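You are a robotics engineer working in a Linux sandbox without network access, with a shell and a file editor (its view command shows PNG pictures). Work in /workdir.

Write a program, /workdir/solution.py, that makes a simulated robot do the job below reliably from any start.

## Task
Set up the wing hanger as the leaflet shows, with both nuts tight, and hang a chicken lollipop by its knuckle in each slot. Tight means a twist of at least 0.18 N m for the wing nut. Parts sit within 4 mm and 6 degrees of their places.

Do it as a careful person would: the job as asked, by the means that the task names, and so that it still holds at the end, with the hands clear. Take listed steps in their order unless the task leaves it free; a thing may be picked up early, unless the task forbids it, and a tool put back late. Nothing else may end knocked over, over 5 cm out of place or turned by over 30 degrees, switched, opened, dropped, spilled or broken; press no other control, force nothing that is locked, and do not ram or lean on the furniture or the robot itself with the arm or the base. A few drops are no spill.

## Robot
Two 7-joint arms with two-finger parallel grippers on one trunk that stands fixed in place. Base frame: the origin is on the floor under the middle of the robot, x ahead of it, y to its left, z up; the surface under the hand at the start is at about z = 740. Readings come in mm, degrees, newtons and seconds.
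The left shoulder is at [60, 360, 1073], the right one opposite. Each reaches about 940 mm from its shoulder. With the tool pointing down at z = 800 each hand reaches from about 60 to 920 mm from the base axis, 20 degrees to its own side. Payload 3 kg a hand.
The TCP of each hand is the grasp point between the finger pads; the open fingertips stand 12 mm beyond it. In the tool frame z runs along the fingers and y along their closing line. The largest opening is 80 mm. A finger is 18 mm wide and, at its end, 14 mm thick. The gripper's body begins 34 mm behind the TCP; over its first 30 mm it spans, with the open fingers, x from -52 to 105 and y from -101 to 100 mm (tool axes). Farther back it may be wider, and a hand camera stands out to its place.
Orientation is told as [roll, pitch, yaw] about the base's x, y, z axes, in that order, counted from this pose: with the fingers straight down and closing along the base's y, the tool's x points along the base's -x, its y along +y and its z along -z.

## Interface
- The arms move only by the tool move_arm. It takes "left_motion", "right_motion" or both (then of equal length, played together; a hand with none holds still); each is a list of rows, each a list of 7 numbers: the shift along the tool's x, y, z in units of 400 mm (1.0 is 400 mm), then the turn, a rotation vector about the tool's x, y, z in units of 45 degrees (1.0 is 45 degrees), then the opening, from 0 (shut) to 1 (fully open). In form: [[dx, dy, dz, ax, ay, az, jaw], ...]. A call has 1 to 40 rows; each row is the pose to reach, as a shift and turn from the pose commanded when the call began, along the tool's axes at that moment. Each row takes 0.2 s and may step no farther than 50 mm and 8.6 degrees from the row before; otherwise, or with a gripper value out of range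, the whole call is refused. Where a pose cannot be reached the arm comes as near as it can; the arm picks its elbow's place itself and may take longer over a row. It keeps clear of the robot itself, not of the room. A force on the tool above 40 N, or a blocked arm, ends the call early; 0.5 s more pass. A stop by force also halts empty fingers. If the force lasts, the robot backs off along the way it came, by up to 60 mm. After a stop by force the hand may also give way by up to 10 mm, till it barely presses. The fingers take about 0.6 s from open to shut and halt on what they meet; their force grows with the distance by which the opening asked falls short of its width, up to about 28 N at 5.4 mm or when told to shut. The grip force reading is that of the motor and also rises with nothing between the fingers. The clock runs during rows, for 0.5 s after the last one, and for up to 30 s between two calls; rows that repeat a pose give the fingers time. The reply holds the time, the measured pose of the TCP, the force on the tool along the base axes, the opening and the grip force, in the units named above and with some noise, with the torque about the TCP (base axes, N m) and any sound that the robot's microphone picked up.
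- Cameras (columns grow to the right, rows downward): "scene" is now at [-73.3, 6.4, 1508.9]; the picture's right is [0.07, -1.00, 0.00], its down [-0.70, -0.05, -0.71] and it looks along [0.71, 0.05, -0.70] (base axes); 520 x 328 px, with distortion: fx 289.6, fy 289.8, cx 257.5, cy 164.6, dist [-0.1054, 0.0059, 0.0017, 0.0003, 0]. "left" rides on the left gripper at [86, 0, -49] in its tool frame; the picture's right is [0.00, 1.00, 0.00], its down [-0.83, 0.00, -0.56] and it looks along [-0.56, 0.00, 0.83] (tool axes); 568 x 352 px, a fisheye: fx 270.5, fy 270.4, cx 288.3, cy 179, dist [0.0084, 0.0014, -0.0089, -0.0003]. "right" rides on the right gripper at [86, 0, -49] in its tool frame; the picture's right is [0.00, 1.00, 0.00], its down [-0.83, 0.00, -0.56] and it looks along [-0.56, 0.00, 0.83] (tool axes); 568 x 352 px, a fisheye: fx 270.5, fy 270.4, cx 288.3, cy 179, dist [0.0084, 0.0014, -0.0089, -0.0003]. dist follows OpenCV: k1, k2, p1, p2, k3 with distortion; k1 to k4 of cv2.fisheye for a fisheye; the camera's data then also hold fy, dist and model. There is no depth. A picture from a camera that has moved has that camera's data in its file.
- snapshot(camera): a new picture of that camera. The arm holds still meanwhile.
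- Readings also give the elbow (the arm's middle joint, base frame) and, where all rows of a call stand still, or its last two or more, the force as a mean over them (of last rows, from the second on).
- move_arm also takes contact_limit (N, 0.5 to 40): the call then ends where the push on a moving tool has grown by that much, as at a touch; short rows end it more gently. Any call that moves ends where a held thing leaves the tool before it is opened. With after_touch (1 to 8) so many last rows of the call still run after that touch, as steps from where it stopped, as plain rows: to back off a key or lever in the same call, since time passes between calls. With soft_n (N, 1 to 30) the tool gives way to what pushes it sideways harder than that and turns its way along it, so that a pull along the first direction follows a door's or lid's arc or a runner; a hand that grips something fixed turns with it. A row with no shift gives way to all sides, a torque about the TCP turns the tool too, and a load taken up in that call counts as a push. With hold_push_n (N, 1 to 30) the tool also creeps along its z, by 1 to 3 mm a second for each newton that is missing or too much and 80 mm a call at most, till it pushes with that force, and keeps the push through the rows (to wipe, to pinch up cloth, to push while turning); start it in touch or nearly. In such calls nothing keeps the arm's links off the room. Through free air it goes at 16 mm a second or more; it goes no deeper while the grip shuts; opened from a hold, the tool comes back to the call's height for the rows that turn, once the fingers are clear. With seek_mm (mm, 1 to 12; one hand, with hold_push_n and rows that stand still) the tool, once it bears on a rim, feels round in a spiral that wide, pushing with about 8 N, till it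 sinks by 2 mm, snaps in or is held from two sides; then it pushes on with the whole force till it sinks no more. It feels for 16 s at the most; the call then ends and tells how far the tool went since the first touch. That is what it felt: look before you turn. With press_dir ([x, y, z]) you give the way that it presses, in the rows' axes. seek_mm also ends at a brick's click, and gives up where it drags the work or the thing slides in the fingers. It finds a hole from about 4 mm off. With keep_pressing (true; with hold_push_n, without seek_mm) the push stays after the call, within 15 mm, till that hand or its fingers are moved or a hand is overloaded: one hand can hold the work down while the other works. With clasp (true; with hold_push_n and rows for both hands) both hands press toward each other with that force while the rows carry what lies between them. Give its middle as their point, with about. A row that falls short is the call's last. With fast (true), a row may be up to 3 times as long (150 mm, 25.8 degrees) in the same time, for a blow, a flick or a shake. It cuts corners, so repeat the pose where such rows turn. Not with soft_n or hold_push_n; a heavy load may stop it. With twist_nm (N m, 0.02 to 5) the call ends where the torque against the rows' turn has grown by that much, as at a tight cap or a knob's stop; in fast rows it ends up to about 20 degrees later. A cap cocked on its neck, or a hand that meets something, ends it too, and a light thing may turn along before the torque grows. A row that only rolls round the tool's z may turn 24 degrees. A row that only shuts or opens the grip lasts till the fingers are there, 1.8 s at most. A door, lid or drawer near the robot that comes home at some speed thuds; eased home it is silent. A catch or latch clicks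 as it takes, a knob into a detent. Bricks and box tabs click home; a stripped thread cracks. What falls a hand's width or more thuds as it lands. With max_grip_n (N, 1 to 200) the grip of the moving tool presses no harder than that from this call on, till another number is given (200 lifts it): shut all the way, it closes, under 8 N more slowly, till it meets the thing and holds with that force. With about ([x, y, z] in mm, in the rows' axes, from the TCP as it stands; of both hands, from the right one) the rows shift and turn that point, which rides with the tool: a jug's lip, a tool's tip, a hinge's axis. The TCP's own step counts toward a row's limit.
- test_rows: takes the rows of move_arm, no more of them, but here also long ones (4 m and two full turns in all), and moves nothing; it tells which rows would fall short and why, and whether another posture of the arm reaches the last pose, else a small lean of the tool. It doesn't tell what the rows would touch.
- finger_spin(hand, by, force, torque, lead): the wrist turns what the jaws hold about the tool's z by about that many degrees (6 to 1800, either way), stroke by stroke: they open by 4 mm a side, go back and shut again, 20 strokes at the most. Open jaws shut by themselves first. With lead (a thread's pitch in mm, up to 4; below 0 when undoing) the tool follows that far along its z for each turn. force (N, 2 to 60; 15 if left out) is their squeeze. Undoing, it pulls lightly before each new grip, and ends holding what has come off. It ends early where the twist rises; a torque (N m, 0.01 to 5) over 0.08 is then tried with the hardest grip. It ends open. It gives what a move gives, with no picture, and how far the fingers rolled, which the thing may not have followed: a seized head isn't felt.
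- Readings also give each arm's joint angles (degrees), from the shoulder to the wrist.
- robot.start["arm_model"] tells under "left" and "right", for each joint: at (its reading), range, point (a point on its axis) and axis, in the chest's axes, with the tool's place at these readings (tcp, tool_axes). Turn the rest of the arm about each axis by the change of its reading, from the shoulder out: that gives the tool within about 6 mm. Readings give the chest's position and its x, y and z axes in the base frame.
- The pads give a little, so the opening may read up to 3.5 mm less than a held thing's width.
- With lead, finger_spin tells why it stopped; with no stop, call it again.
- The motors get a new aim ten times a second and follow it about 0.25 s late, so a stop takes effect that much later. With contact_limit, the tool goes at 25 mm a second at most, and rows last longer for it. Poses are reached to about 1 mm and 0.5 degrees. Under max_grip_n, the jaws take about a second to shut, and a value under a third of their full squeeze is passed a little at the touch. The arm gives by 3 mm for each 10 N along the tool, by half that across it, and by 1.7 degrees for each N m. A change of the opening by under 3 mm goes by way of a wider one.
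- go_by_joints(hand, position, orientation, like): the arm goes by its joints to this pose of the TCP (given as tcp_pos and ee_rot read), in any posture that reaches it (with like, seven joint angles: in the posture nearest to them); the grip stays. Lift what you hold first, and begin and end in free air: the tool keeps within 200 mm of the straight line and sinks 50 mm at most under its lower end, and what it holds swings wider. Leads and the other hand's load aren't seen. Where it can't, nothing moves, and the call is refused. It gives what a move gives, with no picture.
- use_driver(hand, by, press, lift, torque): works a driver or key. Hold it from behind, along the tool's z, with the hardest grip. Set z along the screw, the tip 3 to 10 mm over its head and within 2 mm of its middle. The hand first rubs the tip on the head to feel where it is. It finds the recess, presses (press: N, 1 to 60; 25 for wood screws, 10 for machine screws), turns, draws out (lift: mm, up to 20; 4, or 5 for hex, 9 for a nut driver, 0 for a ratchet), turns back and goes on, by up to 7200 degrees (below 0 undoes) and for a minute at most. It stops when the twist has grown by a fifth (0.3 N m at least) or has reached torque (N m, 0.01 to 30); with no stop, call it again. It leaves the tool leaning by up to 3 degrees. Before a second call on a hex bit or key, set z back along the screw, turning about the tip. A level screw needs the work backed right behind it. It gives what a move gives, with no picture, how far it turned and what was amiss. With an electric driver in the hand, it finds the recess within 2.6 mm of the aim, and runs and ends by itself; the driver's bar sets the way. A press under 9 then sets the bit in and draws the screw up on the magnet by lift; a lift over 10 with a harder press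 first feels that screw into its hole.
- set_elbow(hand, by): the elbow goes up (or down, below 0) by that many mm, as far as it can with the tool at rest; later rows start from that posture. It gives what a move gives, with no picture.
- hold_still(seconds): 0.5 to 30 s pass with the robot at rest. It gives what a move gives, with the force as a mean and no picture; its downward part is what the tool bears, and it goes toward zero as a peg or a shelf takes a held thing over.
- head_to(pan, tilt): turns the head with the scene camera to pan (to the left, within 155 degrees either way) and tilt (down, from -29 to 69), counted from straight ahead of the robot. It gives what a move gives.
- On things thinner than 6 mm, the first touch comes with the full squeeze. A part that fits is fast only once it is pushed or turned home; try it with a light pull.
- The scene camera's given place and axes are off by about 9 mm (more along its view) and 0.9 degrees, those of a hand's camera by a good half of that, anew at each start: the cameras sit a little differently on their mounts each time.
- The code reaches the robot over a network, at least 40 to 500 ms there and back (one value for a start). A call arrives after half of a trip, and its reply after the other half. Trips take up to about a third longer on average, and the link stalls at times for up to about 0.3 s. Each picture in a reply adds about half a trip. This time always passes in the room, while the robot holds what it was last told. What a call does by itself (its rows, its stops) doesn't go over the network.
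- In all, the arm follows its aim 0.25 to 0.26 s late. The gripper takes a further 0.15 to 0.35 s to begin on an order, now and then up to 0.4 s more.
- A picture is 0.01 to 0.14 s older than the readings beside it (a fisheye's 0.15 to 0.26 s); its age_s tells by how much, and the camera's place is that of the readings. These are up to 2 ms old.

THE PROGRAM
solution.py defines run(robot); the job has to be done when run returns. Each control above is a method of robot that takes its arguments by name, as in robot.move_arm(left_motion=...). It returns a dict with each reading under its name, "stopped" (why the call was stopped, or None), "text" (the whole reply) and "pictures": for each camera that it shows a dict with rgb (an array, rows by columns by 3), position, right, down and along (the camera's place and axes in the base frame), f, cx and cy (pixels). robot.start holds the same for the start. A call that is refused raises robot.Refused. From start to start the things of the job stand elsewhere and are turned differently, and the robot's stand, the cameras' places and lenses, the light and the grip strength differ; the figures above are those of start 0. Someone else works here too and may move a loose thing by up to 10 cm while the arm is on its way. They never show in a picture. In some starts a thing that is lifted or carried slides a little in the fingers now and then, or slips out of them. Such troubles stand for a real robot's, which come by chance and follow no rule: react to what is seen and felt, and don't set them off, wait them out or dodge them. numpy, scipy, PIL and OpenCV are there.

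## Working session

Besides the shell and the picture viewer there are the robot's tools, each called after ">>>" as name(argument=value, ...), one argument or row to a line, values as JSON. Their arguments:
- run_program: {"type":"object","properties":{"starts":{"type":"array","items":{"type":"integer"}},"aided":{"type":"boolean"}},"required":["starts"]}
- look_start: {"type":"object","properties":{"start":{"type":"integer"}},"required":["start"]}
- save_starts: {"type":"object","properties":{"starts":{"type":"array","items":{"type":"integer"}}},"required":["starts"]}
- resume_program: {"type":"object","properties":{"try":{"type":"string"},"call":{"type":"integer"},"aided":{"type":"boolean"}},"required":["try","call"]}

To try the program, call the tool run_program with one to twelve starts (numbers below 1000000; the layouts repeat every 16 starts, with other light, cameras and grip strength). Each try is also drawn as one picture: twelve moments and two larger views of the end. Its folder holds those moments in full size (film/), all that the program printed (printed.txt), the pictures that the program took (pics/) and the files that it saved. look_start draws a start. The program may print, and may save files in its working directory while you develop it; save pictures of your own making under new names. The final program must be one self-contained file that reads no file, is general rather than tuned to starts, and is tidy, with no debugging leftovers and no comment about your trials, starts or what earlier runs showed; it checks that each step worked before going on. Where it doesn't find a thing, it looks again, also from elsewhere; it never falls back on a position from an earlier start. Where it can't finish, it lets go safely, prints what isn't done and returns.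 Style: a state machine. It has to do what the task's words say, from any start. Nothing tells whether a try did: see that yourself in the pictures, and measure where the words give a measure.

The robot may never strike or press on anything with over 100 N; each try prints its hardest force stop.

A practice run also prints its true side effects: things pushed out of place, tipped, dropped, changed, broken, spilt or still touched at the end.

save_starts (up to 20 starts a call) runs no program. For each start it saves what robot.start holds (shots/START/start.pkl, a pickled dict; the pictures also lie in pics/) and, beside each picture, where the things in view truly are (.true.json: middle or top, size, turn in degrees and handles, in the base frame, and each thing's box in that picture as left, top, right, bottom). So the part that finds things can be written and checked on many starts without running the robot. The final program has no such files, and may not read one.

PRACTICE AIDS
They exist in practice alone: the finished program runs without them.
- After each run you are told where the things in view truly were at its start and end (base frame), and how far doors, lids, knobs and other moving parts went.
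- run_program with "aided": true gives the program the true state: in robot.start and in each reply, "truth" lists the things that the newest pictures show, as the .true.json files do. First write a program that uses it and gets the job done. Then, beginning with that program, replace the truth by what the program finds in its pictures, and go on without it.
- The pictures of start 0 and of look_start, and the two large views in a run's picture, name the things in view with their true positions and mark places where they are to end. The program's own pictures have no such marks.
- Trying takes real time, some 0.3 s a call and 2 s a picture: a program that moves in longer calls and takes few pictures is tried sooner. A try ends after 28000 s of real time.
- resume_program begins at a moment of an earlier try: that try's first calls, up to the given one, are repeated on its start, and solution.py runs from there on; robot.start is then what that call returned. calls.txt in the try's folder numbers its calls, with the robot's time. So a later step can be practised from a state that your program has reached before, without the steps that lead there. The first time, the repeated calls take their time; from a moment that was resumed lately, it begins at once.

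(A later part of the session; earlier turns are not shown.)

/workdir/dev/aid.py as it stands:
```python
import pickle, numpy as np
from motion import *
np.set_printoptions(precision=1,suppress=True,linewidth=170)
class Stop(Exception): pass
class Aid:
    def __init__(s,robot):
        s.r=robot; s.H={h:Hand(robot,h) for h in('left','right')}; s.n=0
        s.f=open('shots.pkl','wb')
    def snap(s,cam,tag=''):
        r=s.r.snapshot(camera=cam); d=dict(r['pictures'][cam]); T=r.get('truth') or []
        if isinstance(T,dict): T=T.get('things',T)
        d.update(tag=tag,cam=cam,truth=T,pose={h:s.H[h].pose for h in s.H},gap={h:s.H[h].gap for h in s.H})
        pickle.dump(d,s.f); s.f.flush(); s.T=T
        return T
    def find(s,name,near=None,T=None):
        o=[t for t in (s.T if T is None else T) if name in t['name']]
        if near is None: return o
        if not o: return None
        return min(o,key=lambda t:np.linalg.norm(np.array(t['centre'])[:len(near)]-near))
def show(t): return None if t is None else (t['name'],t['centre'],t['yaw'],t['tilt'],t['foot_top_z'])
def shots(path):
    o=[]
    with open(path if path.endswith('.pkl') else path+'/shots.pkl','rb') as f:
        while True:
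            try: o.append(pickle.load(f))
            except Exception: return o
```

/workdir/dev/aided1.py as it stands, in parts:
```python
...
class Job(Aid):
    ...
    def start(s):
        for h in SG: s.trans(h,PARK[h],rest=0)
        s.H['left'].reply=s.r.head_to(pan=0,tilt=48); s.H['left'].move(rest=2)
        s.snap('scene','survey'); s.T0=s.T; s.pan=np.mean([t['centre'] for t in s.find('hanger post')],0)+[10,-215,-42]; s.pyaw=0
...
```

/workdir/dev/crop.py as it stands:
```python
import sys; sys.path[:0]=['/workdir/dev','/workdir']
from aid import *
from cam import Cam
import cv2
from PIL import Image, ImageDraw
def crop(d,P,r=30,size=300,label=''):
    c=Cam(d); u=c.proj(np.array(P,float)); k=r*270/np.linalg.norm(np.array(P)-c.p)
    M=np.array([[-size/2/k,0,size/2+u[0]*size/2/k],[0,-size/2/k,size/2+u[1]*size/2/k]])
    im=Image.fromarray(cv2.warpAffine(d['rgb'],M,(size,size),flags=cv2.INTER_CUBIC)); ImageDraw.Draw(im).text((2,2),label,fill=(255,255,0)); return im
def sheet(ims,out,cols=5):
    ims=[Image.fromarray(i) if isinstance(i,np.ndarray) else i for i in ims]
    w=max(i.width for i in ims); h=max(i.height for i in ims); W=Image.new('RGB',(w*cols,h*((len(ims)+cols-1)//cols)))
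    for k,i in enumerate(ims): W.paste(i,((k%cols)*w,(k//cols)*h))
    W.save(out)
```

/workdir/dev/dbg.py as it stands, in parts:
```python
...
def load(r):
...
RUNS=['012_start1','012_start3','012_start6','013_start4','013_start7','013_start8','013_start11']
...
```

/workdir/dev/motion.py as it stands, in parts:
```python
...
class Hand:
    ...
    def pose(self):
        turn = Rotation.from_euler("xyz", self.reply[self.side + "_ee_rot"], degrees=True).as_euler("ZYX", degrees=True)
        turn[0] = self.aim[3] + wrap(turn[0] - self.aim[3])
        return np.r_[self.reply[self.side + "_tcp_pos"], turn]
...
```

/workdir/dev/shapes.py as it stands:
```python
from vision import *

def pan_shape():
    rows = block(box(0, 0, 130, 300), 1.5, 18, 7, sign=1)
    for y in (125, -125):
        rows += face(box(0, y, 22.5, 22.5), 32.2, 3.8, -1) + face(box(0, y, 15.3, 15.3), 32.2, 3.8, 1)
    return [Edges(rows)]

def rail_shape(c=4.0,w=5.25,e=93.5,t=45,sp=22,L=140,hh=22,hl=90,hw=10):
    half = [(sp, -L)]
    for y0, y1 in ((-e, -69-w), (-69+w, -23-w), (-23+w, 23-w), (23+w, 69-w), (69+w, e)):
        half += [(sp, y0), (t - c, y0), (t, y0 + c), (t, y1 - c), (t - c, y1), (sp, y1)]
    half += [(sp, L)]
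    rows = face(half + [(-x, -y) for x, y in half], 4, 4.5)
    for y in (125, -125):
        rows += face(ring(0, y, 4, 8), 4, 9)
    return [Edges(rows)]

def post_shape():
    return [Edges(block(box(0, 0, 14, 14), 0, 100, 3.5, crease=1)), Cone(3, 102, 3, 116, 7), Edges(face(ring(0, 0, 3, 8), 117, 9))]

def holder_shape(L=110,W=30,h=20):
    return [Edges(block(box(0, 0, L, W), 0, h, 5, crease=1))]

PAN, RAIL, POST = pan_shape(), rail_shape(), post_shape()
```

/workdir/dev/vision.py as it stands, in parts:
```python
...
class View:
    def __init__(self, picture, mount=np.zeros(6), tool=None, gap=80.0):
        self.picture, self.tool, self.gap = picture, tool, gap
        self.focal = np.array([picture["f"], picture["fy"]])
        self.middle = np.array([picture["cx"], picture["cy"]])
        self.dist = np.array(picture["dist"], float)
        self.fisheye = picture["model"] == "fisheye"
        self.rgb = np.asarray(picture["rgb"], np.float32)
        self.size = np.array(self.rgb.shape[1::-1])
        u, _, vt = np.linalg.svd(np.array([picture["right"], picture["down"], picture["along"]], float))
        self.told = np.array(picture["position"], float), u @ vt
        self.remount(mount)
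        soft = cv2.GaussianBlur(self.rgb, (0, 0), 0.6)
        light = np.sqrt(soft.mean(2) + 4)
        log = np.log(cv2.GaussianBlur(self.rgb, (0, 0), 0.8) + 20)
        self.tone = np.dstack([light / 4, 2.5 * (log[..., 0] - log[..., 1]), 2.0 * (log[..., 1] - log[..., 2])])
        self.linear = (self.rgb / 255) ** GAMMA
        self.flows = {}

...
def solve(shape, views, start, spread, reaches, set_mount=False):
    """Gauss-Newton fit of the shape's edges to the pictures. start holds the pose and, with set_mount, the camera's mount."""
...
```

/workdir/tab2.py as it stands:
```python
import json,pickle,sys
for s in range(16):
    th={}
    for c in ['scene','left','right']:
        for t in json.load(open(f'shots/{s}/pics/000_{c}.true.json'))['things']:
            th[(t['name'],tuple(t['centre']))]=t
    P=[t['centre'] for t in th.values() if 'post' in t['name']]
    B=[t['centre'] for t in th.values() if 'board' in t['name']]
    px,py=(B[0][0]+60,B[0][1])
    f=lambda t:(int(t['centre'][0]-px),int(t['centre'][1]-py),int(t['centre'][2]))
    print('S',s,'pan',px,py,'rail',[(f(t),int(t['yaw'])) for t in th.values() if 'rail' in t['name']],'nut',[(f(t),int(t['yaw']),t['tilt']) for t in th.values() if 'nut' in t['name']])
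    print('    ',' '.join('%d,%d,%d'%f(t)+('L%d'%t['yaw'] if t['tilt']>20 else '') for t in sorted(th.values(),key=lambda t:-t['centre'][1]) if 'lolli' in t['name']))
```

```bash
cd /workdir; cat > dev/t8.py <<'E'
from dbg import *
ims=[]
for r in RUNS[:6]:
    S,M,P=load(r); ims.append(Image.fromarray(S[0]['rgb']))
sheet(ims,'v/a.png',3)
S,M,P=load('013_start8')
from collections import Counter
print(Counter((d['tag'],d['cam']) for d in S))
ims=[Image.fromarray(d['rgb'][::-1,::-1]) for d in S if d['tag']=='cal']
sheet([ims[i] for i in (0,1,2,3,4,5,6,7,13)],'v/b.png',3)
E
python3 dev/t8.py
```

```text
Counter({('pan', 'scene'): 16, ('cal', 'right'): 7, ('cal', 'left'): 7, ('lol near', 'right'): 6, ('lol gripped', 'right'): 6, ('lol lifted', 'right'): 6, ('lol before', 'right'): 6, ('lol entry', 'right'): 6, ('lol in', 'right'): 6, ('lol done', 'right'): 6, ('nut open', 'left'): 5, ('spun', 'left'): 3, ('', 'scene'): 2, ('post far', 'left'): 2, ('post near', 'left'): 2, ('post gripped', 'left'): 2, ('post lifted', 'left'): 2, ('post over', 'left'): 2, ('post over2', 'left'): 2, ('post done', 'left'): 2, ('nut far', 'left'): 2, ('nut near', 'left'): 2, ('nut gripped', 'left'): 2, ('nut lifted', 'left'): 2, ('nut over', 'left'): 2, ('nut over2', 'left'): 2, ('stroke', 'left'): 2, ('nut done', 'left'): 2, ('lol near', 'left'): 2, ('lol gripped', 'left'): 2, ('lol lifted', 'left'): 2, ('lol before', 'left'): 2, ('lol entry', 'left'): 2, ('lol in', 'left'): 2, ('lol done', 'left'): 2, ('survey', 'scene'): 1, ('rail far', 'left'): 1, ('rail mid', 'left'): 1, ('rail near', 'left'): 1, ('rail gripped', 'left'): 1, ('rail lifted', 'left'): 1, ('rail over', 'left'): 1, ('rail over2', 'left'): 1, ('rail done', 'left'): 1, ('end', 'scene'): 1})
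```

```bash
cd /workdir; sed -i 's/px,py=(B\[0\]\[0\]+60,B\[0\]\[1\])/px,py=(sum(p[0] for p in P)\/2+10,P[0][1]-215)/' tab2.py; python3 tab2.py | tail -8
```

```text
S 12 pan 580.0 10.0 rail [((-150, 40, 761), -90)] nut [((-192, 248, 760), -74, 0), ((-230, 353, 750), 124, 0)]
     -183,-156,792 -105,-159,792 -39,-257,796 53,-258,796 -152,-292,796 -93,-310,796 -26,-310,796 -36,-437,754L-158
S 13 pan 730.0 -40.0 rail [((-150, 40, 761), -90)] nut [((-171, 210, 760), -152, 0), ((-111, 341, 760), 35, 0)]
     -161,-240,796 58,-258,796 -94,-265,796 -35,-304,796 -157,-330,796 -53,-370,792 48,-378,792 -157,-480,754L-20
S 14 pan 680.0 10.0 rail [((-150, 40, 761), -90)] nut [((-237, 213, 747), 89, 96), ((-219, 363, 760), 110, 0)]
     -168,-180,792 -26,-240,796 186,-245,754L93 -80,-282,796 -177,-305,796 69,-368,792 -119,-377,792 -13,-404,782
S 15 pan 680.0 110.0 rail [((-146, 136, 761), -99)] nut [((-192, 317, 760), 32, 0), ((-136, 396, 747), 174, 96)]
     -62,-178,792 -164,-221,796 -26,-240,796 40,-240,796 191,-294,754L-79 -161,-310,796 -94,-310,796 -27,-310,796
```

View /workdir/v/a.png

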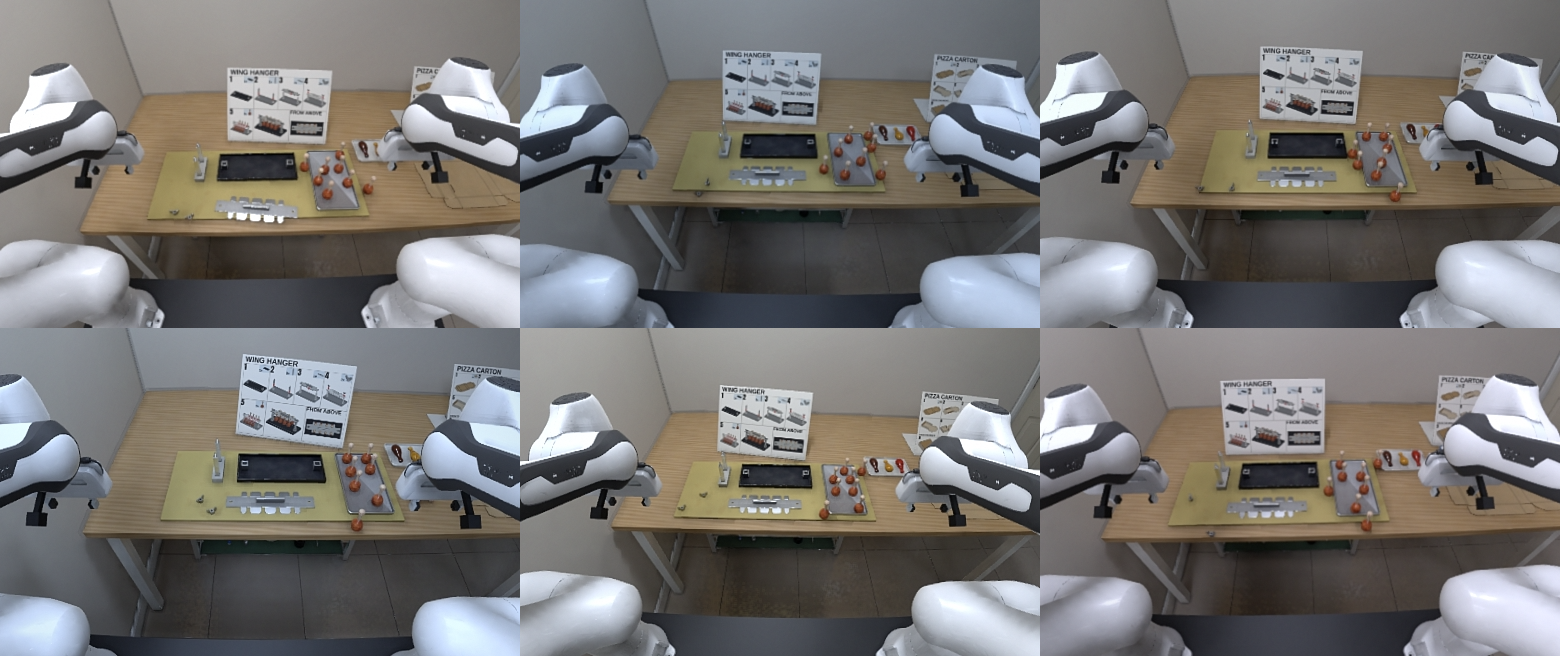

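View /workdir/v/b.png

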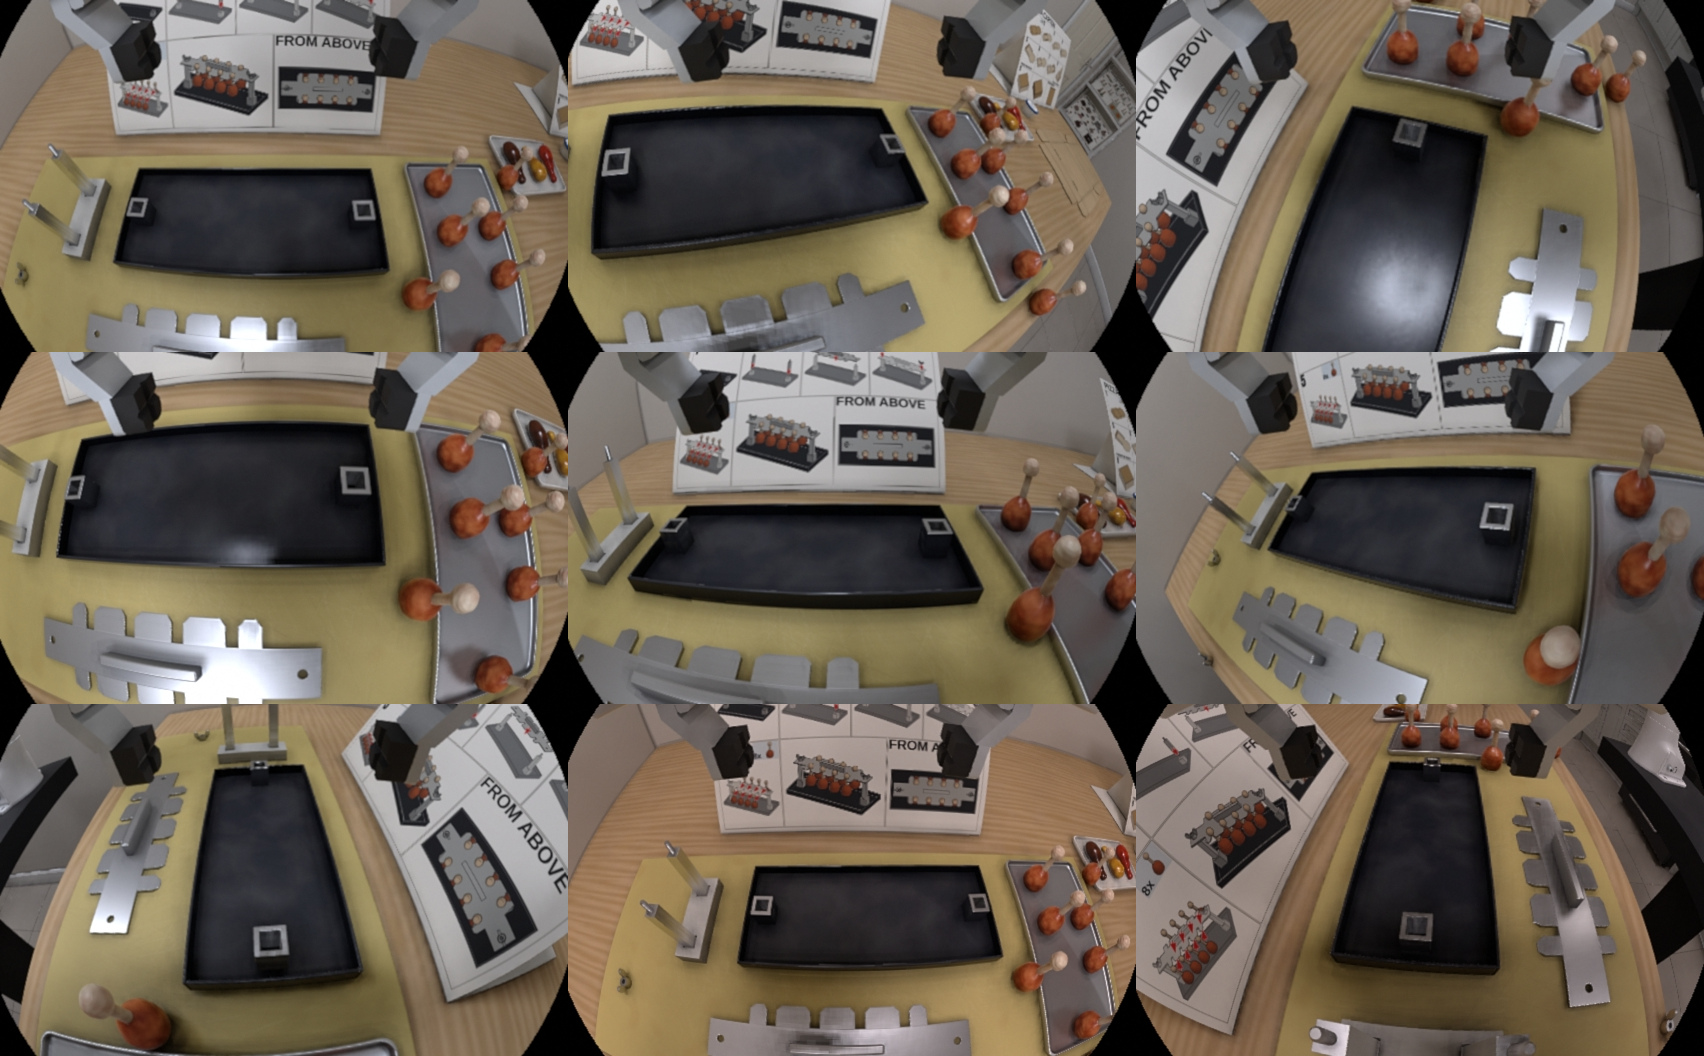

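```bash
mkdir -p /workdir/src; cd /workdir/src
cat > p1.py <<'E'
"""Sets up the wing hanger and hangs a chicken lollipop in each of its slots.

The work is a state machine (class Job). Things are found by fitting the edges of simple models to the pictures
of the hand cameras, which are first calibrated on the drip pan. Lengths are in mm and angles in degrees.
The pose of a thing is a 4 x 4 matrix. The pose of a hand is [x, y, z, yaw, pitch, roll]; its yaw is not wrapped,
so that it also tells how far the wrist is wound.
"""
from dataclasses import dataclass
from enum import Enum, auto
from itertools import product

import cv2
import numpy as np
from scipy.spatial.transform import Rotation

cv2.setNumThreads(1)


# ---------------------------------------------------------------------------------------------------- geometry

Z = np.array([0.0, 0.0, 1.0])
DOWN = np.diag([-1.0, 1.0, -1.0, 1.0])
norm, inverse = np.linalg.norm, np.linalg.inv


def unit(vector):
    return vector / (norm(vector, axis=-1, keepdims=True) + 1e-9)


def wrap(angle, period=360.0):
    return (angle + period / 2) % period - period / 2


def heading(yaw):
    return np.array([np.cos(np.radians(yaw)), np.sin(np.radians(yaw)), 0.0])


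def bearing(vector):
    return np.degrees(np.arctan2(vector[1], vector[0]))


def apart(a, b):
    """The level distance between two points."""
    return norm(a[:2] - b[:2])


def grid(span, step):
    """Level shifts on a square grid of the given half width."""
    line = np.arange(-(span // step), span // step + 1) * step
    return np.stack(np.meshgrid(line, line, [0.0], indexing="ij"), -1).reshape(-1, 3)


def rigid(point=(0, 0, 0), yaw=0.0, pitch=0.0, roll=0.0):
    frame = np.eye(4)
    frame[:3, :3] = Rotation.from_euler("ZYX", [yaw, pitch, roll], degrees=True).as_matrix()
    frame[:3, 3] = point
    return frame


def nudge(change):
    """The rigid motion of a shift and a rotation vector."""
    frame = np.eye(4)
    frame[:3, :3] = cv2.Rodrigues(np.radians(change[3:6]))[0]
    frame[:3, 3] = change[:3]
    return frame


def mapped(frame, points):
    return np.asarray(points) @ frame[:3, :3].T + frame[:3, 3]


def yaw_of(frame):
    return bearing(frame[:3, 0])


def tilt_of(frame):
    return np.degrees(np.arccos(np.clip(frame[2, 2], -1, 1)))


def at(point, yaw=0.0, pitch=0.0, roll=0.0):
    return np.array([*point, yaw, pitch, roll], float)


def moved(pose, shift):
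    return pose + at(shift)


def up(pose, rise):
    return moved(pose, rise * Z)


def level(pose, z):
    return up(pose, z - pose[2])


def tool_frame(pose):
    return rigid(pose[:3], *pose[3:]) @ DOWN


def tool_pose(frame, near_yaw):
    yaw, pitch, roll = Rotation.from_matrix((frame @ DOWN)[:3, :3]).as_euler("ZYX", degrees=True)
    return at(frame[:3, 3], near_yaw + wrap(yaw - near_yaw), pitch, roll)
E
cat > p2.py <<'E'
from p1 import *


# ---------------------------------------------------------------------------------------------------- pictures

GAMMA = 2.2
FAINT_EDGE = 0.15


def sample(image, pixels):
    flat = np.ascontiguousarray(pixels, np.float32).reshape(-1, 2)
    padded = np.concatenate([flat, np.zeros((-len(flat) % 1024, 2), np.float32)]).reshape(-1, 1024, 2)
    found = cv2.remap(image, padded, None, cv2.INTER_LINEAR, borderMode=cv2.BORDER_REPLICATE)
    return found.reshape(-1, *image.shape[2:])[:len(flat)].reshape(*pixels.shape[:-1], *image.shape[2:])


def tone_of(rgb):
    """Brightness, redness and yellowness, scaled so that their noise is alike."""
    rgb = rgb.astype(np.float32)
    light = np.sqrt(cv2.GaussianBlur(rgb, (0, 0), 0.6).mean(2) + 4)
    log = np.log(cv2.GaussianBlur(rgb, (0, 0), 0.8) + 20)
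    return np.dstack([light / 4, 2.5 * (log[..., 0] - log[..., 1]), 2.0 * (log[..., 1] - log[..., 2])])


class View:
    """One picture with its camera and, for a hand camera, the hand whose fingers hide a part of it."""

    def __init__(self, picture, mount=np.zeros(6), hand_pose=None, gap=0.0):
        self.rgb = np.asarray(picture["rgb"], np.uint8)
        self.size = np.array(self.rgb.shape[1::-1])
        self.focal = np.array([picture["f"], picture["fy"]])
        self.middle = np.array([picture["cx"], picture["cy"]])
        self.dist = np.array(picture["dist"], float)
        self.fisheye = picture["model"] == "fisheye"
        self.tool = None if hand_pose is None else tool_frame(hand_pose)
        self.gap = gap
        left, _, right = np.linalg.svd(np.array([picture["right"], picture["down"], picture["along"]], float).T)
        self.told = rigid(picture["position"])
        self.told[:3, :3] = left @ right
        self.remount(mount)
        self.tone = tone_of(self.rgb)
        self.linear = (self.rgb.astype(np.float32) / 255) ** GAMMA
        self.flows = {}

    def remount(self, mount):
        """Corrects the camera's told place by how it really sits on its mount."""
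        frame = self.told @ nudge(mount)
        self.eye, self.axes = frame[:3, 3], frame[:3, :3]

    def project(self, points):
        q, k = (points - self.eye) @ self.axes, self.dist
        if self.fisheye:
            r = np.hypot(q[..., 0], q[..., 1]) + 1e-9
            angle = np.minimum(np.arctan2(r, q[..., 2]), 1.4)
            s = angle * angle
            image = q[..., :2] * (angle * (1 + s * (k[0] + s * (k[1] + s * (k[2] + s * k[3])))) / r)[..., None]
        else:
            x, y = np.moveaxis(q[..., :2] / np.maximum(q[..., 2:], 1.0), -1, 0)
            s = np.minimum(x * x + y * y, 2.0)
            gain = 1 + s * (k[0] + s * (k[1] + s * k[4]))
            image = np.stack([x * gain + 2 * k[2] * x * y + k[3] * (s + 2 * x * x),
                              y * gain + k[2] * (s + 2 * y * y) + 2 * k[3] * x * y], -1)
        return image * self.focal + self.middle

    def shows(self, points):
        """Which of the points lie in the picture and not behind a finger."""
        pixels = self.project(points)
        shown = ((pixels > 3) & (pixels < self.size - 4)).all(-1)
        if self.fisheye:
            shown &= norm(pixels - self.middle, axis=-1) < self.focal[0] - 3
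        if self.tool is not None:
            eye, local = mapped(inverse(self.tool), self.eye), mapped(inverse(self.tool), points)
            for x in (10.0, 0.0, -10.0):
                part = (x - eye[0]) / np.minimum(local[..., 0] - eye[0], -1e-6)
                y = np.abs(eye[1] + part * (local[..., 1] - eye[1])) - self.gap / 2
                z = eye[2] + part * (local[..., 2] - eye[2])
                shown &= ~((part < 1) & (z < 13.5) & (y > -1) & (y < 15.5 + 1.1 * np.maximum(0, -z)))
        return shown

    def flow(self, blur):
        """The way that edges run at each pixel, as a doubled angle whose length is near 1 on a clear edge."""
        if blur not in self.flows:
            dx = cv2.Sobel(self.tone, cv2.CV_32F, 1, 0, scale=0.25)
            dy = cv2.Sobel(self.tone, cv2.CV_32F, 0, 1, scale=0.25)
            xx, yy, xy = (dx * dx).sum(2), (dy * dy).sum(2), (dx * dy).sum(2)
            flow = np.dstack([xx - yy, 2 * xy]) / (xx + yy + FAINT_EDGE ** 2)[..., None]
            self.flows[blur] = cv2.GaussianBlur(flow, (0, 0), blur) if blur else flow
        return self.flows[blur]

    def trace(self, pixels, normals, signs, reach):
        """How far along each normal the nearest edge lies, and how clear it is."""
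        def profile(image, offsets):
            line = pixels[:, None] + offsets[..., None] * normals[:, None]
            return sum(sample(image, line + side * (normals[:, None, ::-1] * [1, -1])) for side in (-1, 0, 1)) / 3

        steps = np.arange(-reach - 1.5, reach + 1.6, 0.5)
        tone = profile(self.tone, steps)
        change = tone[:, 4:] - tone[:, :-4]
        strength = np.where(signs[:, None] == 0, norm(change, axis=2), signs[:, None] * change[..., 0])
        steps, inner = steps[3:-3], strength[:, 1:-1]
        peaks = np.maximum(inner, 0) * ((inner >= strength[:, :-2]) & (inner > strength[:, 2:]))
        best = (peaks * np.exp(-(steps / reach) ** 2)).argmax(1)
        clear = peaks[np.arange(len(best)), best] ** 2

        fine = np.arange(-2.5, 2.6, 0.5)
        light = profile(self.linear, steps[best, None] + fine)
        change = light[:, 2:] - light[:, :-2]
        rise = np.maximum(0, (change * change[:, 3:6].sum(1, keepdims=True)).sum(2))
        rise = np.maximum(0, rise - 0.4 * rise.max(1, keepdims=True)) + 1e-10
        return steps[best] + rise @ fine[1:-1] / rise.sum(1), clear / (clear + FAINT_EDGE ** 2)


# ---------------------------------------------------------------------------------------------------- edge models
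# A shape is a list of parts. A part tells the points of its contour as seen from an eye, their tangents, and
# their signs: +1 where the picture gets brighter outward, -1 where it gets darker, 0 where that is not known.

class Edges:
    """Points on straight edges, each given with the normals of the two faces that meet there."""

    def __init__(self, rows):
        self.points, self.tangents, self.one, self.other, self.signs, self.creases = map(np.array, zip(*rows))

    def seen(self, eye):
        rays = unit(eye - self.points)
        one, other = (rays * self.one).sum(1) > 0.03, (rays * self.other).sum(1) > 0.03
        keep = (one != other) | (one & other & self.creases)
        return self.points[keep], (self.tangents * np.where(one, 1, -1)[:, None])[keep], self.signs[keep]


class Cone:
    def __init__(self, r0, z0, r1, z1, count):
        part = np.tile((np.arange(count) + 0.5) / count, 2)
        self.r, self.z, self.slope = r0 + (r1 - r0) * part, z0 + (z1 - z0) * part, (r0 - r1) / (z1 - z0)
        self.side = np.repeat([1, -1], count)

    def seen(self, eye):
        cosine = (self.r - self.slope * (eye[2] - self.z)) / (norm(eye[:2]) + 1e-9)
        angle = np.arctan2(eye[1], eye[0]) + self.side * np.arccos(np.clip(cosine, -1, 1))
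        outward = np.stack([np.cos(angle), np.sin(angle), 0 * angle], 1)
        points = outward * self.r[:, None] + self.z[:, None] * Z
        keep = np.abs(cosine) < 0.95
        return points[keep], unit(np.cross(eye - points, outward + self.slope * Z))[keep], np.zeros(keep.sum())


class Ball:
    def __init__(self, z, radius, count):
        self.centre, self.radius, self.angle = z * Z, radius, np.arange(count) * 2 * np.pi / count

    def seen(self, eye):
        ray = unit(eye - self.centre)
        across = unit(np.cross(ray, [0.3, 0.1, 1.0]))
        outward = np.outer(np.cos(self.angle), across) + np.outer(np.sin(self.angle), np.cross(ray, across))
        sine = min(self.radius / norm(eye - self.centre), 0.9)
        points = self.centre + self.radius * (outward * np.sqrt(1 - sine * sine) + ray * sine)
        return points, np.cross(ray, outward), np.zeros(len(points))


class Placed:
    """A whole shape as a part of a larger one."""

    def __init__(self, shape, pose):
        self.shape, self.pose = shape, pose

    def seen(self, eye):
        eye = mapped(inverse(self.pose), eye)
        points, tangents, signs = map(np.concatenate, zip(*(part.seen(eye) for part in self.shape)))
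        return mapped(self.pose, points), tangents @ self.pose[:3, :3].T, signs


def edge(a, b, one, other, step, sign, crease):
    count = max(1, round(norm(b - a) / step))
    return [(a + (b - a) * (i + 0.5) / count, unit(b - a), one, other, sign, crease) for i in range(count)]


def face(corners, z, step, sign=0):
    """The edges of a top face whose corners run anticlockwise."""
    points = [np.array([x, y, z], float) for x, y in corners]
    return [row for a, b in zip(points, points[1:] + points[:1]) for row in edge(a, b, Z, Z, step, sign, True)]


def prism(corners, low, high, step, sign=0, crease=False):
    """The edges of an upright prism; with crease also those between two faces that are both in view."""
    points = [np.array([x, y, 0], float) for x, y in corners]
    sides = list(zip(points, points[1:] + points[:1]))
    walls = [unit(np.cross(b - a, Z)) for a, b in sides]
    rows = []
    for i, (a, b) in enumerate(sides):
        rows += edge(a + high * Z, b + high * Z, Z, walls[i], step, sign, crease)
        rows += edge(a + high * Z, a + low * Z, walls[i], walls[i - 1], step, sign, crease)
        rows += edge(a + low * Z, b + low * Z, walls[i], -Z, step, sign, crease)
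    return rows


def rectangle(dx, dy, y=0.0):
    return [(-dx / 2, y - dy / 2), (dx / 2, y - dy / 2), (dx / 2, y + dy / 2), (-dx / 2, y + dy / 2)]


def circle(radius, count, y=0.0):
    return [(radius * np.cos(a), y + radius * np.sin(a)) for a in np.arange(count) * 2 * np.pi / count]


# ---------------------------------------------------------------------------------------------------- fitting

def contour(shape, view, pose):
    """The points of the shape's contour that the view shows, with their pixels, normals and signs."""
    points, tangents, signs = Placed(shape, pose).seen(view.eye)
    keep = view.shows(points)
    points, pixels = points[keep], view.project(points[keep])
    along = unit(view.project(points + 0.2 * tangents[keep]) - pixels)
    return points, pixels, along[:, ::-1] * [-1, 1], signs[keep]


def likeness(shape, views, pose, shifts=np.zeros((1, 3)), blur=0):
    """How well the edges in the views follow the shape (1 at best), for the pose moved by each of the shifts."""
    total, count = np.zeros(len(shifts)), 10
    for view in views:
        points, _, normals, _ = contour(shape, view, pose)
        if len(points):
            wanted = np.stack([normals[:, 0] ** 2 - normals[:, 1] ** 2, 2 * normals[:, 0] * normals[:, 1]], 1)
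            found = sample(view.flow(blur), view.project(points + shifts[:, None]))
            total += found.reshape(len(shifts), -1) @ wanted.ravel()
            count += len(points)
    return total / count


def fit(shape, views, pose, spread, reaches=(5, 4, 3, 2, 2, 1.5), pivot=None):
    """Moves the pose till the shape's edges lie on those of the views; gives the pose and the change made.

    spread tells how far each of three shifts and three turns about the pivot is likely to be off. Six more
    numbers do the same for the mount of the camera, which is then fitted too.
    """
    pivot = rigid(pose[:3, 3]) if pivot is None else pivot
    change, free = np.zeros(len(spread)), np.flatnonzero(spread)
    prior = np.diag(1 / np.array(spread, float)[free] ** 2)

    def motion(change):
        if len(change) > 6:
            for view in views:
                view.remount(change[6:])
        return pivot @ nudge(change) @ inverse(pivot)

    def misses(change, marks):
        move = motion(change)
        return np.concatenate([((view.project(mapped(move, points)) - targets) * normals).sum(1)
                               for view, points, targets, normals in marks])

    for reach in reaches:
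        move, marks, clarity = motion(change), [], []
        for view in views:
            points, pixels, normals, signs = contour(shape, view, move @ pose)
            if len(points):
                offsets, clear = view.trace(pixels, normals, signs, reach)
                marks.append((view, mapped(inverse(move), points), pixels + offsets[:, None] * normals, normals))
                clarity += list(clear)
        if not marks:
            break
        miss, step = misses(change, marks), np.zeros(len(free))
        slopes = np.array([misses(change + 0.01 * np.eye(len(change))[i], marks) - miss for i in free]) / 0.01
        for scale in np.maximum(reach / np.array([1, 2, 3, 3, 4]), 0.5):
            weighted = slopes * clarity / (1 + ((miss + step @ slopes) / scale) ** 2) ** 2
            step = -np.linalg.solve(weighted @ slopes.T + prior, weighted @ miss + prior @ change[free])
        change[free] += step
    return motion(change) @ pose, change
E
cd /workdir; python3 - <<'E'
import pickle
d=pickle.load(open('shots/0/start.pkl','rb'))
print(d.keys()); 
for j in d['arm_model']['left']['joints'] if 'joints' in d['arm_model']['left'] else d['arm_model']['left'].items(): print(j)
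E
grep -h "stroke" runs/013_start8/log.txt | head -5; grep -h "joint angles" -r runs/014_start4/*.txt | head
```

```text
dict_keys(['stopped', 'text', 'time', 'left_tcp_pos', 'left_ee_rot', 'left_ft_force', 'left_ft_torque', 'left_finger_gap', 'left_finger_force', 'left_joint angles', 'left_elbow', 'right_tcp_pos', 'right_ee_rot', 'right_ft_force', 'right_ft_torque', 'right_finger_gap', 'right_finger_force', 'right_joint angles', 'right_elbow', 'chest position', 'chest axes', 'head pan, tilt', 'pictures', 'arm_model'])
('at', [4.88, -12.65, 5.46, 136.34, 1.44, 56.26, 9.42])
('range', [[-164.0, 164.0], [-99.0, 99.0], [-164.0, 164.0], [6.0, 174.0], [-164.0, 164.0], [-33.0, 179.0], [-209.0, 119.0]])
('point', [[60.0, 360.0, 0.0], [60.0, 360.0, 0.0], [-8.9, 365.9, 308.3], [70.2, 351.2, 326.3], [430.1, 289.5, 181.6], [430.1, 289.5, 181.6], [516.9, 275.1, 74.6]])
('axis', [[0.0, 0.0, -1.0], [0.0851, 0.9964, 0.0], [0.2182, -0.0186, -0.9757], [0.1773, 0.9839, 0.0208], [-0.8203, 0.136, 0.5555], [0.1636, 0.9865, 0.0], [0.0001, 0.0, 1.0]])
('slides', [False, False, False, False, False, False, False])
('tcp', [516.9, 275.1, -25.4])
('tool_axes', [[-1.0, -0.0001, 0.0001], [-0.0001, 1.0, 0.0], [-0.0001, 0.0, -1.0]])
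164s stroke 0 l [680.0, -64.4, 887.5, -89.2, -0.1, 0.1] F [0.5, -0.2, -2.0] T [-0.02, -0.02, 0.02] gap 3.3 35.9
164s stroke off [  0.   -0.6 -13.5] yaw -89.0 tilt 0 gap 3.3 F [ 0.5 -0.2 -2. ]
175s stroke 1 l [679.8, -64.4, 887.8, -89.5, 0.1, -0.0] F [-0.1, -1.2, -0.3] T [-0.05, 0.0, 0.03] gap 3.3 35.1
175s stroke off [  0.2   0.4 -14.8] yaw 91.0 tilt 0 gap 3.3 F [-0.1 -1.2 -0.3]
186s stroke 2 l [679.5, -64.3, 887.0, -89.7, -0.0, 0.2] F [-0.9, 0.0, 2.0] T [-0.01, 0.02, -0.02] gap 3.6 34.6
```

```bash
cd /workdir/src
cat > p4.py <<'E'
from p3 import *


# ---------------------------------------------------------------------------------------------------- the arms

OPEN = 80.0
WRIST_BACK, WRIST_ASIDE, ARM_LENGTH = 207.0, 88.0, 715.0
HALF_TURN = 179.0


class Setback(Exception):
    """A step did not go as planned."""


class Hand:
    """One arm with its gripper and camera. aim is the commanded pose, load the thing that it holds."""

    def __init__(self, robot, side):
        self.robot, self.side, self.reply = robot, side, robot.start
        self.sign = 1 if side == "left" else -1
        first_joint = np.array(robot.start["arm_model"][side]["point"][0])
        self.shoulder = robot.start["chest position"] + first_joint @ np.array(robot.start["chest axes"])
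        self.rest_pose = at(self.shoulder + [280, 20 * self.sign, -43])
        self.aim = self.rest_pose
        self.aim, self.jaw = self.pose, OPEN
        self.mount = np.zeros(6)
        self.load = None

    def reading(self, name):
        return np.array(self.reply[f"{self.side}_{name}"])

    @property
    def pose(self):
        turn = rigid(self.reading("tcp_pos"), *self.reading("ee_rot")[::-1])
        return tool_pose(turn @ DOWN, self.aim[3])

    @property
    def gap(self):
        return float(self.reading("finger_gap"))

    def slack(self, pose):
        """By how much the arm could stretch beyond the pose."""
        along = tool_frame(pose)[:3, 2]
        arm = pose[:3] - WRIST_BACK * along - self.shoulder
        return ARM_LENGTH - np.hypot(arm @ along, norm(np.cross(arm, along)) - WRIST_ASIDE)

    def easy_yaw(self, point):
        """The yaw at which the wrist is in the middle of its range."""
        return bearing(point[:3] - self.shoulder) - 45 * self.sign

    def reaches(self, pose):
        return self.slack(pose) > 8 and abs(pose[3] - self.easy_yaw(pose)) < 152

    def drawn_in(self, pose):
        """The pose, moved toward the shoulder till it is well within reach."""
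        while self.slack(pose) < 20 and apart(pose, self.shoulder) > 100:
            pose = moved(pose, 5 * heading(bearing(self.shoulder - pose[:3])))
        return pose

    def rows(self, poses, jaws):
        base = inverse(tool_frame(self.aim))
        steps = [base @ tool_frame(pose) for pose in poses]
        return [[*step[:3, 3] / 400, *Rotation.from_matrix(step[:3, :3]).as_rotvec(degrees=True) / 45, jaw / OPEN]
                for step, jaw in zip(steps, jaws)]

    def send(self, poses, jaws, **options):
        """Plays the poses; False if the robot ended that early."""
        while poses:
            within = np.abs(np.array(poses[:40])[:, 3:] - self.aim[3:]).sum(1) < HALF_TURN + 0.5
            count = len(within) if within.all() else within.argmin()
            rows = self.rows(poses[:count], jaws)
            self.reply = self.robot.move_arm(**{f"{self.side}_motion": rows}, **options)
            self.aim, self.jaw = poses[count - 1], jaws[count - 1]
            if self.reply["stopped"] or "out of reach" in self.reply["text"]:
                self.aim = self.pose
                return False
            poses, jaws = poses[count:], jaws[count:]
        return True

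    def path(self, stops, pace=40.0, turn=8.0):
        poses, last = [], self.aim
        for stop in stops:
            count = int(np.ceil(max(1, norm((stop - last)[:3]) / pace, norm((stop - last)[3:]) / turn)))
            poses += list(np.linspace(last, stop, count + 1)[1:])
            last = stop
        return poses

    def try_move(self, *stops, jaw=None, pace=40.0, turn=8.0, rest=0, **options):
        poses = self.path(stops, pace, turn)
        poses += [poses[-1] if poses else self.aim] * rest
        return self.send(poses, [self.jaw if jaw is None else jaw] * len(poses), **options)

    def move(self, *stops, **options):
        if not self.try_move(*stops, **options):
            raise Setback(f"the {self.side} arm stopped: {self.reply['stopped'] or 'out of reach'}")

    def grip(self, jaw, **options):
        self.send([self.aim] * 2, [jaw] * 2, **options)

    def settle(self, pose, tolerance=0.3, pace=20.0):
        """Goes to the pose and takes out the error with which the arm gets there."""
        for _ in range(4):
            self.move(self.aim + pose - self.pose, pace=pace, rest=1)
            if apart(pose, self.pose) < tolerance and abs(pose[2] - self.pose[2]) < 1:
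                break

    def look(self):
        self.reply = self.robot.snapshot(camera=self.side)
        return View(self.reply["pictures"][self.side], self.mount, self.pose, self.gap)
E
cat > p3.py <<'E'
from p2 import *


# ---------------------------------------------------------------------------------------------------- the things

POST_Y, SLOT_YS = 125.0, (69.0, 23.0, -23.0, -69.0)

PAN_SHAPE = [Edges(prism(rectangle(130, 300), 1.5, 18, 7, sign=1)
                   + [row for y in (POST_Y, -POST_Y) for size, sign in ((22.5, -1), (15.3, 1))
                      for row in face(rectangle(size, size, y), 32.2, 3.8, sign)])]


def find_pan(view, height):
    """The dark oblong that best matches the pan in a picture of the whole table, or None."""
    light = np.log(cv2.GaussianBlur(view.rgb, (0, 0), 1).mean(2, dtype=np.float32) + 8)
    places = grid(330, 10) + [650, 0, height + 10]
    inside = grid(40, 20) * [1, 3, 0]
    sides = [np.linspace(a, b, 7) for a, b in (((-85, -130, 0), (-85, 130, 0)), ((90, -130, 0), (90, 130, 0)),
                                               ((-50, 170, 0), (50, 170, 0)), ((-50, -170, 0), (50, -170, 0)))]
    best, pose = 0.3, None
    for yaw in range(-90, 90, 6):
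        dark, *around = (sample(light, view.project(places[:, None] + mapped(rigid(yaw=yaw), points))).mean(1)
                         for points in (inside, *sides))
        contrast = (np.min(around, 0) + np.mean(around, 0)) / 2 - dark
        if contrast.max() > best:
            best, pose = contrast.max(), rigid(places[contrast.argmax()] - 10 * Z, yaw)
    return None if pose is None else fit(PAN_SHAPE, [view], pose, [15, 15, 0, 0, 0, 5])[0]
E
cat > /workdir/dev/t9.py <<'E'
import sys; sys.path[:0]=['/workdir/src','/workdir/dev']
from p4 import *
from aid import shots
import glob,time,pickle
np.set_printoptions(precision=1,suppress=True)
for r in sorted(glob.glob('/workdir/runs/01[23]_*')):
    d=shots(r)[0]; P=np.mean([t['centre'] for t in d['truth'] if 'post' in t['name']],0)+[10,-215,-58]
    t=time.time(); p=find_pan(View(d),750); print(r[-12:],p[:3,3]-P,round(yaw_of(p),1),round(likeness(PAN_SHAPE,[View(d)],p)[0],2),round(time.time()-t,2))
for s in range(16):
    d=pickle.load(open(f'/workdir/shots/{s}/start.pkl','rb'))['pictures']['scene']; p=find_pan(View(d),750); print(s,None if p is None else (p[:3,3].round(),round(yaw_of(p))),end='; ')
E
python3 /workdir/dev/t9.py
```

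```text
s/012_start1 [ 5.9 -7.8  0. ] 1.1 0.72 1.04
s/012_start3 [-33.  -19.6   0. ] -1.1 0.55 1.05
s/012_start6 [17.8  5.6  0. ] -0.3 0.63 0.96
s/013_start0 [ -5.1 -27.9   0. ] 0.5 0.67 1.01
/013_start11 [ 1.2 11.7  0. ] -1.0 0.71 0.87
/013_start14 [-10.6 -16.5   0. ] 0.3 0.68 0.84
s/013_start4 [-18.3  11.9   0. ] -0.2 0.73 0.86
s/013_start7 [-42.3  -4.8   0. ] -1.8 0.64 0.88
s/013_start8 [ 7.7 14.2  0. ] 1.3 0.68 1.01
s/013_start9 [  7.1 -16.4   0. ] -1.2 0.61 1.7
0 (array([727.,  32., 750.]), 0); 1 (array([583.,   4., 750.]), 2); 2 (array([688., -23., 750.]), 0); 3 (array([696.,  -9., 750.]), -1); 4 (array([716., -76., 750.]), 0); 5 (array([577.,  61., 750.]), 0); 6 (array([699., -36., 750.]), 0); 7 (array([688.,   5., 750.]), -1); 8 (array([689.,  72., 750.]), 2); 9 (array([636.,  -7., 750.]), -2); 10 (array([557.,  64., 750.]), 1); 11 (array([728.,  73., 750.]), -1); 12 (array([551., -10., 750.]), -1); 13 (array([738., -38., 750.]), 0); 14 (array([668.,  -7., 750.]), 0); 15 (array([682., 110., 750.]), 1); 
```

```bash
cd /workdir/src
python3 - <<'E'
s=open('p3.py').read()
s=s.replace('''def find_pan(view, height):
    """The dark oblong that best matches the pan in a picture of the whole table, or None."""''','''def find_pan(view, centre, span):
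    """The pose of the dark oblong within span of the centre that best matches the pan, or None."""''')
s=s.replace("places = grid(330, 10) + [650, 0, height + 10]","places = grid(span, 10) + centre + 10 * Z")
open('p3.py','w').write(s)
E
cat > /workdir/dev/rec.py <<'E'
"""Dev-only: records pictures with truth, logs calls."""
import pickle, numpy as np
np.set_printoptions(precision=1,suppress=True,linewidth=200)
class Rec:
    def __init__(s,robot,save=True):
        s._r=robot; s.start=robot.start; s.Refused=robot.Refused; s.f=open('shots.pkl','wb') if save else None; s.tag=''; s.job=None; s.n=0; s.calls=0; s.truth=robot.start.get('truth') or []; s.last=robot.start
    def __getattr__(s,name):
        f=getattr(s._r,name)
        def g(**k):
            r=f(**k); s.calls+=1
            if name=='test_rows': return r
            s.last=r
            if name=='snapshot':
                cam=k['camera']; d=dict(r['pictures'][cam]); T=r.get('truth') or []
                if isinstance(T,dict): T=T.get('things',T)
                s.truth=T; d.update(tag=s.tag,cam=cam,truth=T,call=s.calls,time=r['time'])
                if cam!='scene':
                    H=s.job.hands[cam]; H.reply=r; d.update(pose=H.pose,gap=H.gap,mount=H.mount.copy())
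                if s.f: pickle.dump(d,s.f); s.f.flush()
                s.n+=1
            elif name=='move_arm':
                h='left' if 'left_motion' in k else 'right'
                known=('stops so far','time','left_','right_','chest','head pan','left joints','right joints')
                ex=[l for l in r['text'].split('\n') if l and not l.startswith(known)]
                ex=[e.replace('the force on the tool changed by as much as was asked','TOUCH').replace('the commanded pose','cmd')[:200 if 'stopped in' not in e else 60] for e in ex]
                if ex: print(f"   [{s.calls}] {r['time']:.0f}s",h[0],r[h+'_tcp_pos'],r[h+'_ee_rot'],'F',r[h+'_ft_force'],'T',r[h+'_ft_torque'],'gap',r[h+'_finger_gap'],'>>',ex)
            return r
        return g
def shots(path):
    o=[]
    with open(path+'/shots.pkl','rb') as f:
        while True:
            try: o.append(pickle.load(f))
            except Exception: return o
E
cat > /workdir/dev/collect.py <<'E'
import sys; sys.path[:0]=['/workdir/src']
from p4 import *
from rec import Rec
CAL=[(-40,30,240,0,0,0),(-40,-20,165,20,0,22),(-10,80,160,75,10,0),(-20,60,150,0,20,0),(-100,40,150,0,-22,0),(-40,120,165,-20,0,-22),(0,120,165,-85,-5,0)]
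ZONES={'right':[(-150,-230),(-150,-440),(70,-440),(70,-230)],'left':[(-170,60),(-170,310),(20,310)]}
class J: pass
def go(H,p,z=None):
    z=max(H.aim[2],p[2],915) if z is None else z
    H.move(level(H.aim,z),level(H.aim,z),level(p,z),level(p,z),p,rest=2)
def run(robot):
    robot=Rec(robot); j=J(); robot.job=j; j.hands={h:Hand(robot,h) for h in('left','right')}
    for H in j.hands.values(): H.move(H.rest_pose)
    robot.head_to(pan=0,tilt=48); H.move(rest=2); robot.tag='scene'
    pan=find_pan(View(robot.snapshot(camera='scene')['pictures']['scene']),np.array([650,0,750.]),330); T0=robot.truth
    P=np.mean([t['centre'] for t in T0 if 'post' in t['name']],0)+[10,-215,-58]
    print('scene',pan[:3,3]-P)
    for h in('right','left'):
        H=j.hands[h]; g=H.sign; V=[]; robot.tag='cal'
        for k,v in enumerate(CAL):
            H.move(H.drawn_in(at(pan[:3,3]+[v[0],g*v[1],v[2]],g*v[3],v[4],g*v[5])),rest=2); V.append(H.look())
            if k==0 and h=='right': pan=find_pan(V[0],pan[:3,3],80); print('first',pan[:3,3]-P)
        pan,c=fit(PAN_SHAPE,V,pan,[20,20,10,0,0,5,10,10,10,1,1,1],(16,12,8,5,3,2,2,1.5)); H.mount=c[6:]
        print(h,pan[:3,3]-P,yaw_of(pan),H.mount,[round(likeness(PAN_SHAPE,[v],pan)[0],2) for v in V]); del V
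        seen={}
        for z in ZONES[h]:
            robot.tag='zone %d %d'%z
            for dy in(45,-45):
                go(H,H.drawn_in(at((pan[0,3]+z[0]-20,pan[1,3]+z[1]+dy,945),0,10 if z[0]<0 else 0))); H.look()
                for t in robot.truth: seen[tuple(t['centre'])]=t
        n=0
        for t in seen.values():
            c=np.array(t['centre'],float); nm=t['name']
            if h=='left' and any(k in nm for k in('nut','rail','post')) or h=='right' and 'lolli' in nm and (t['tilt']>20 or n<2):
                n+=t['tilt']<20; robot.tag='close %s %d %d'%(nm.split()[-1],*c[:2])
                for dy in(40,-40):
                    z=max(t['foot_top_z'][1]+65,860 if 'nut' in nm else 900)
                    go(H,H.drawn_in(at((c[0]-15,c[1]+dy,z))),z=None if dy>0 else z); H.look()
        go(H,H.rest_pose)
E
cat > /workdir/solution.py <<'E'
import sys, traceback; sys.path.insert(0,'/workdir/dev')
import collect as m
def run(robot):
    out=sys.stdout; sys.stdout=open('log.txt','w',buffering=1)
    try: m.run(robot)
    except Exception: traceback.print_exc(file=sys.stdout); print('CRASH',file=out)
    sys.stdout=out
E
```

```text
(no output)
```

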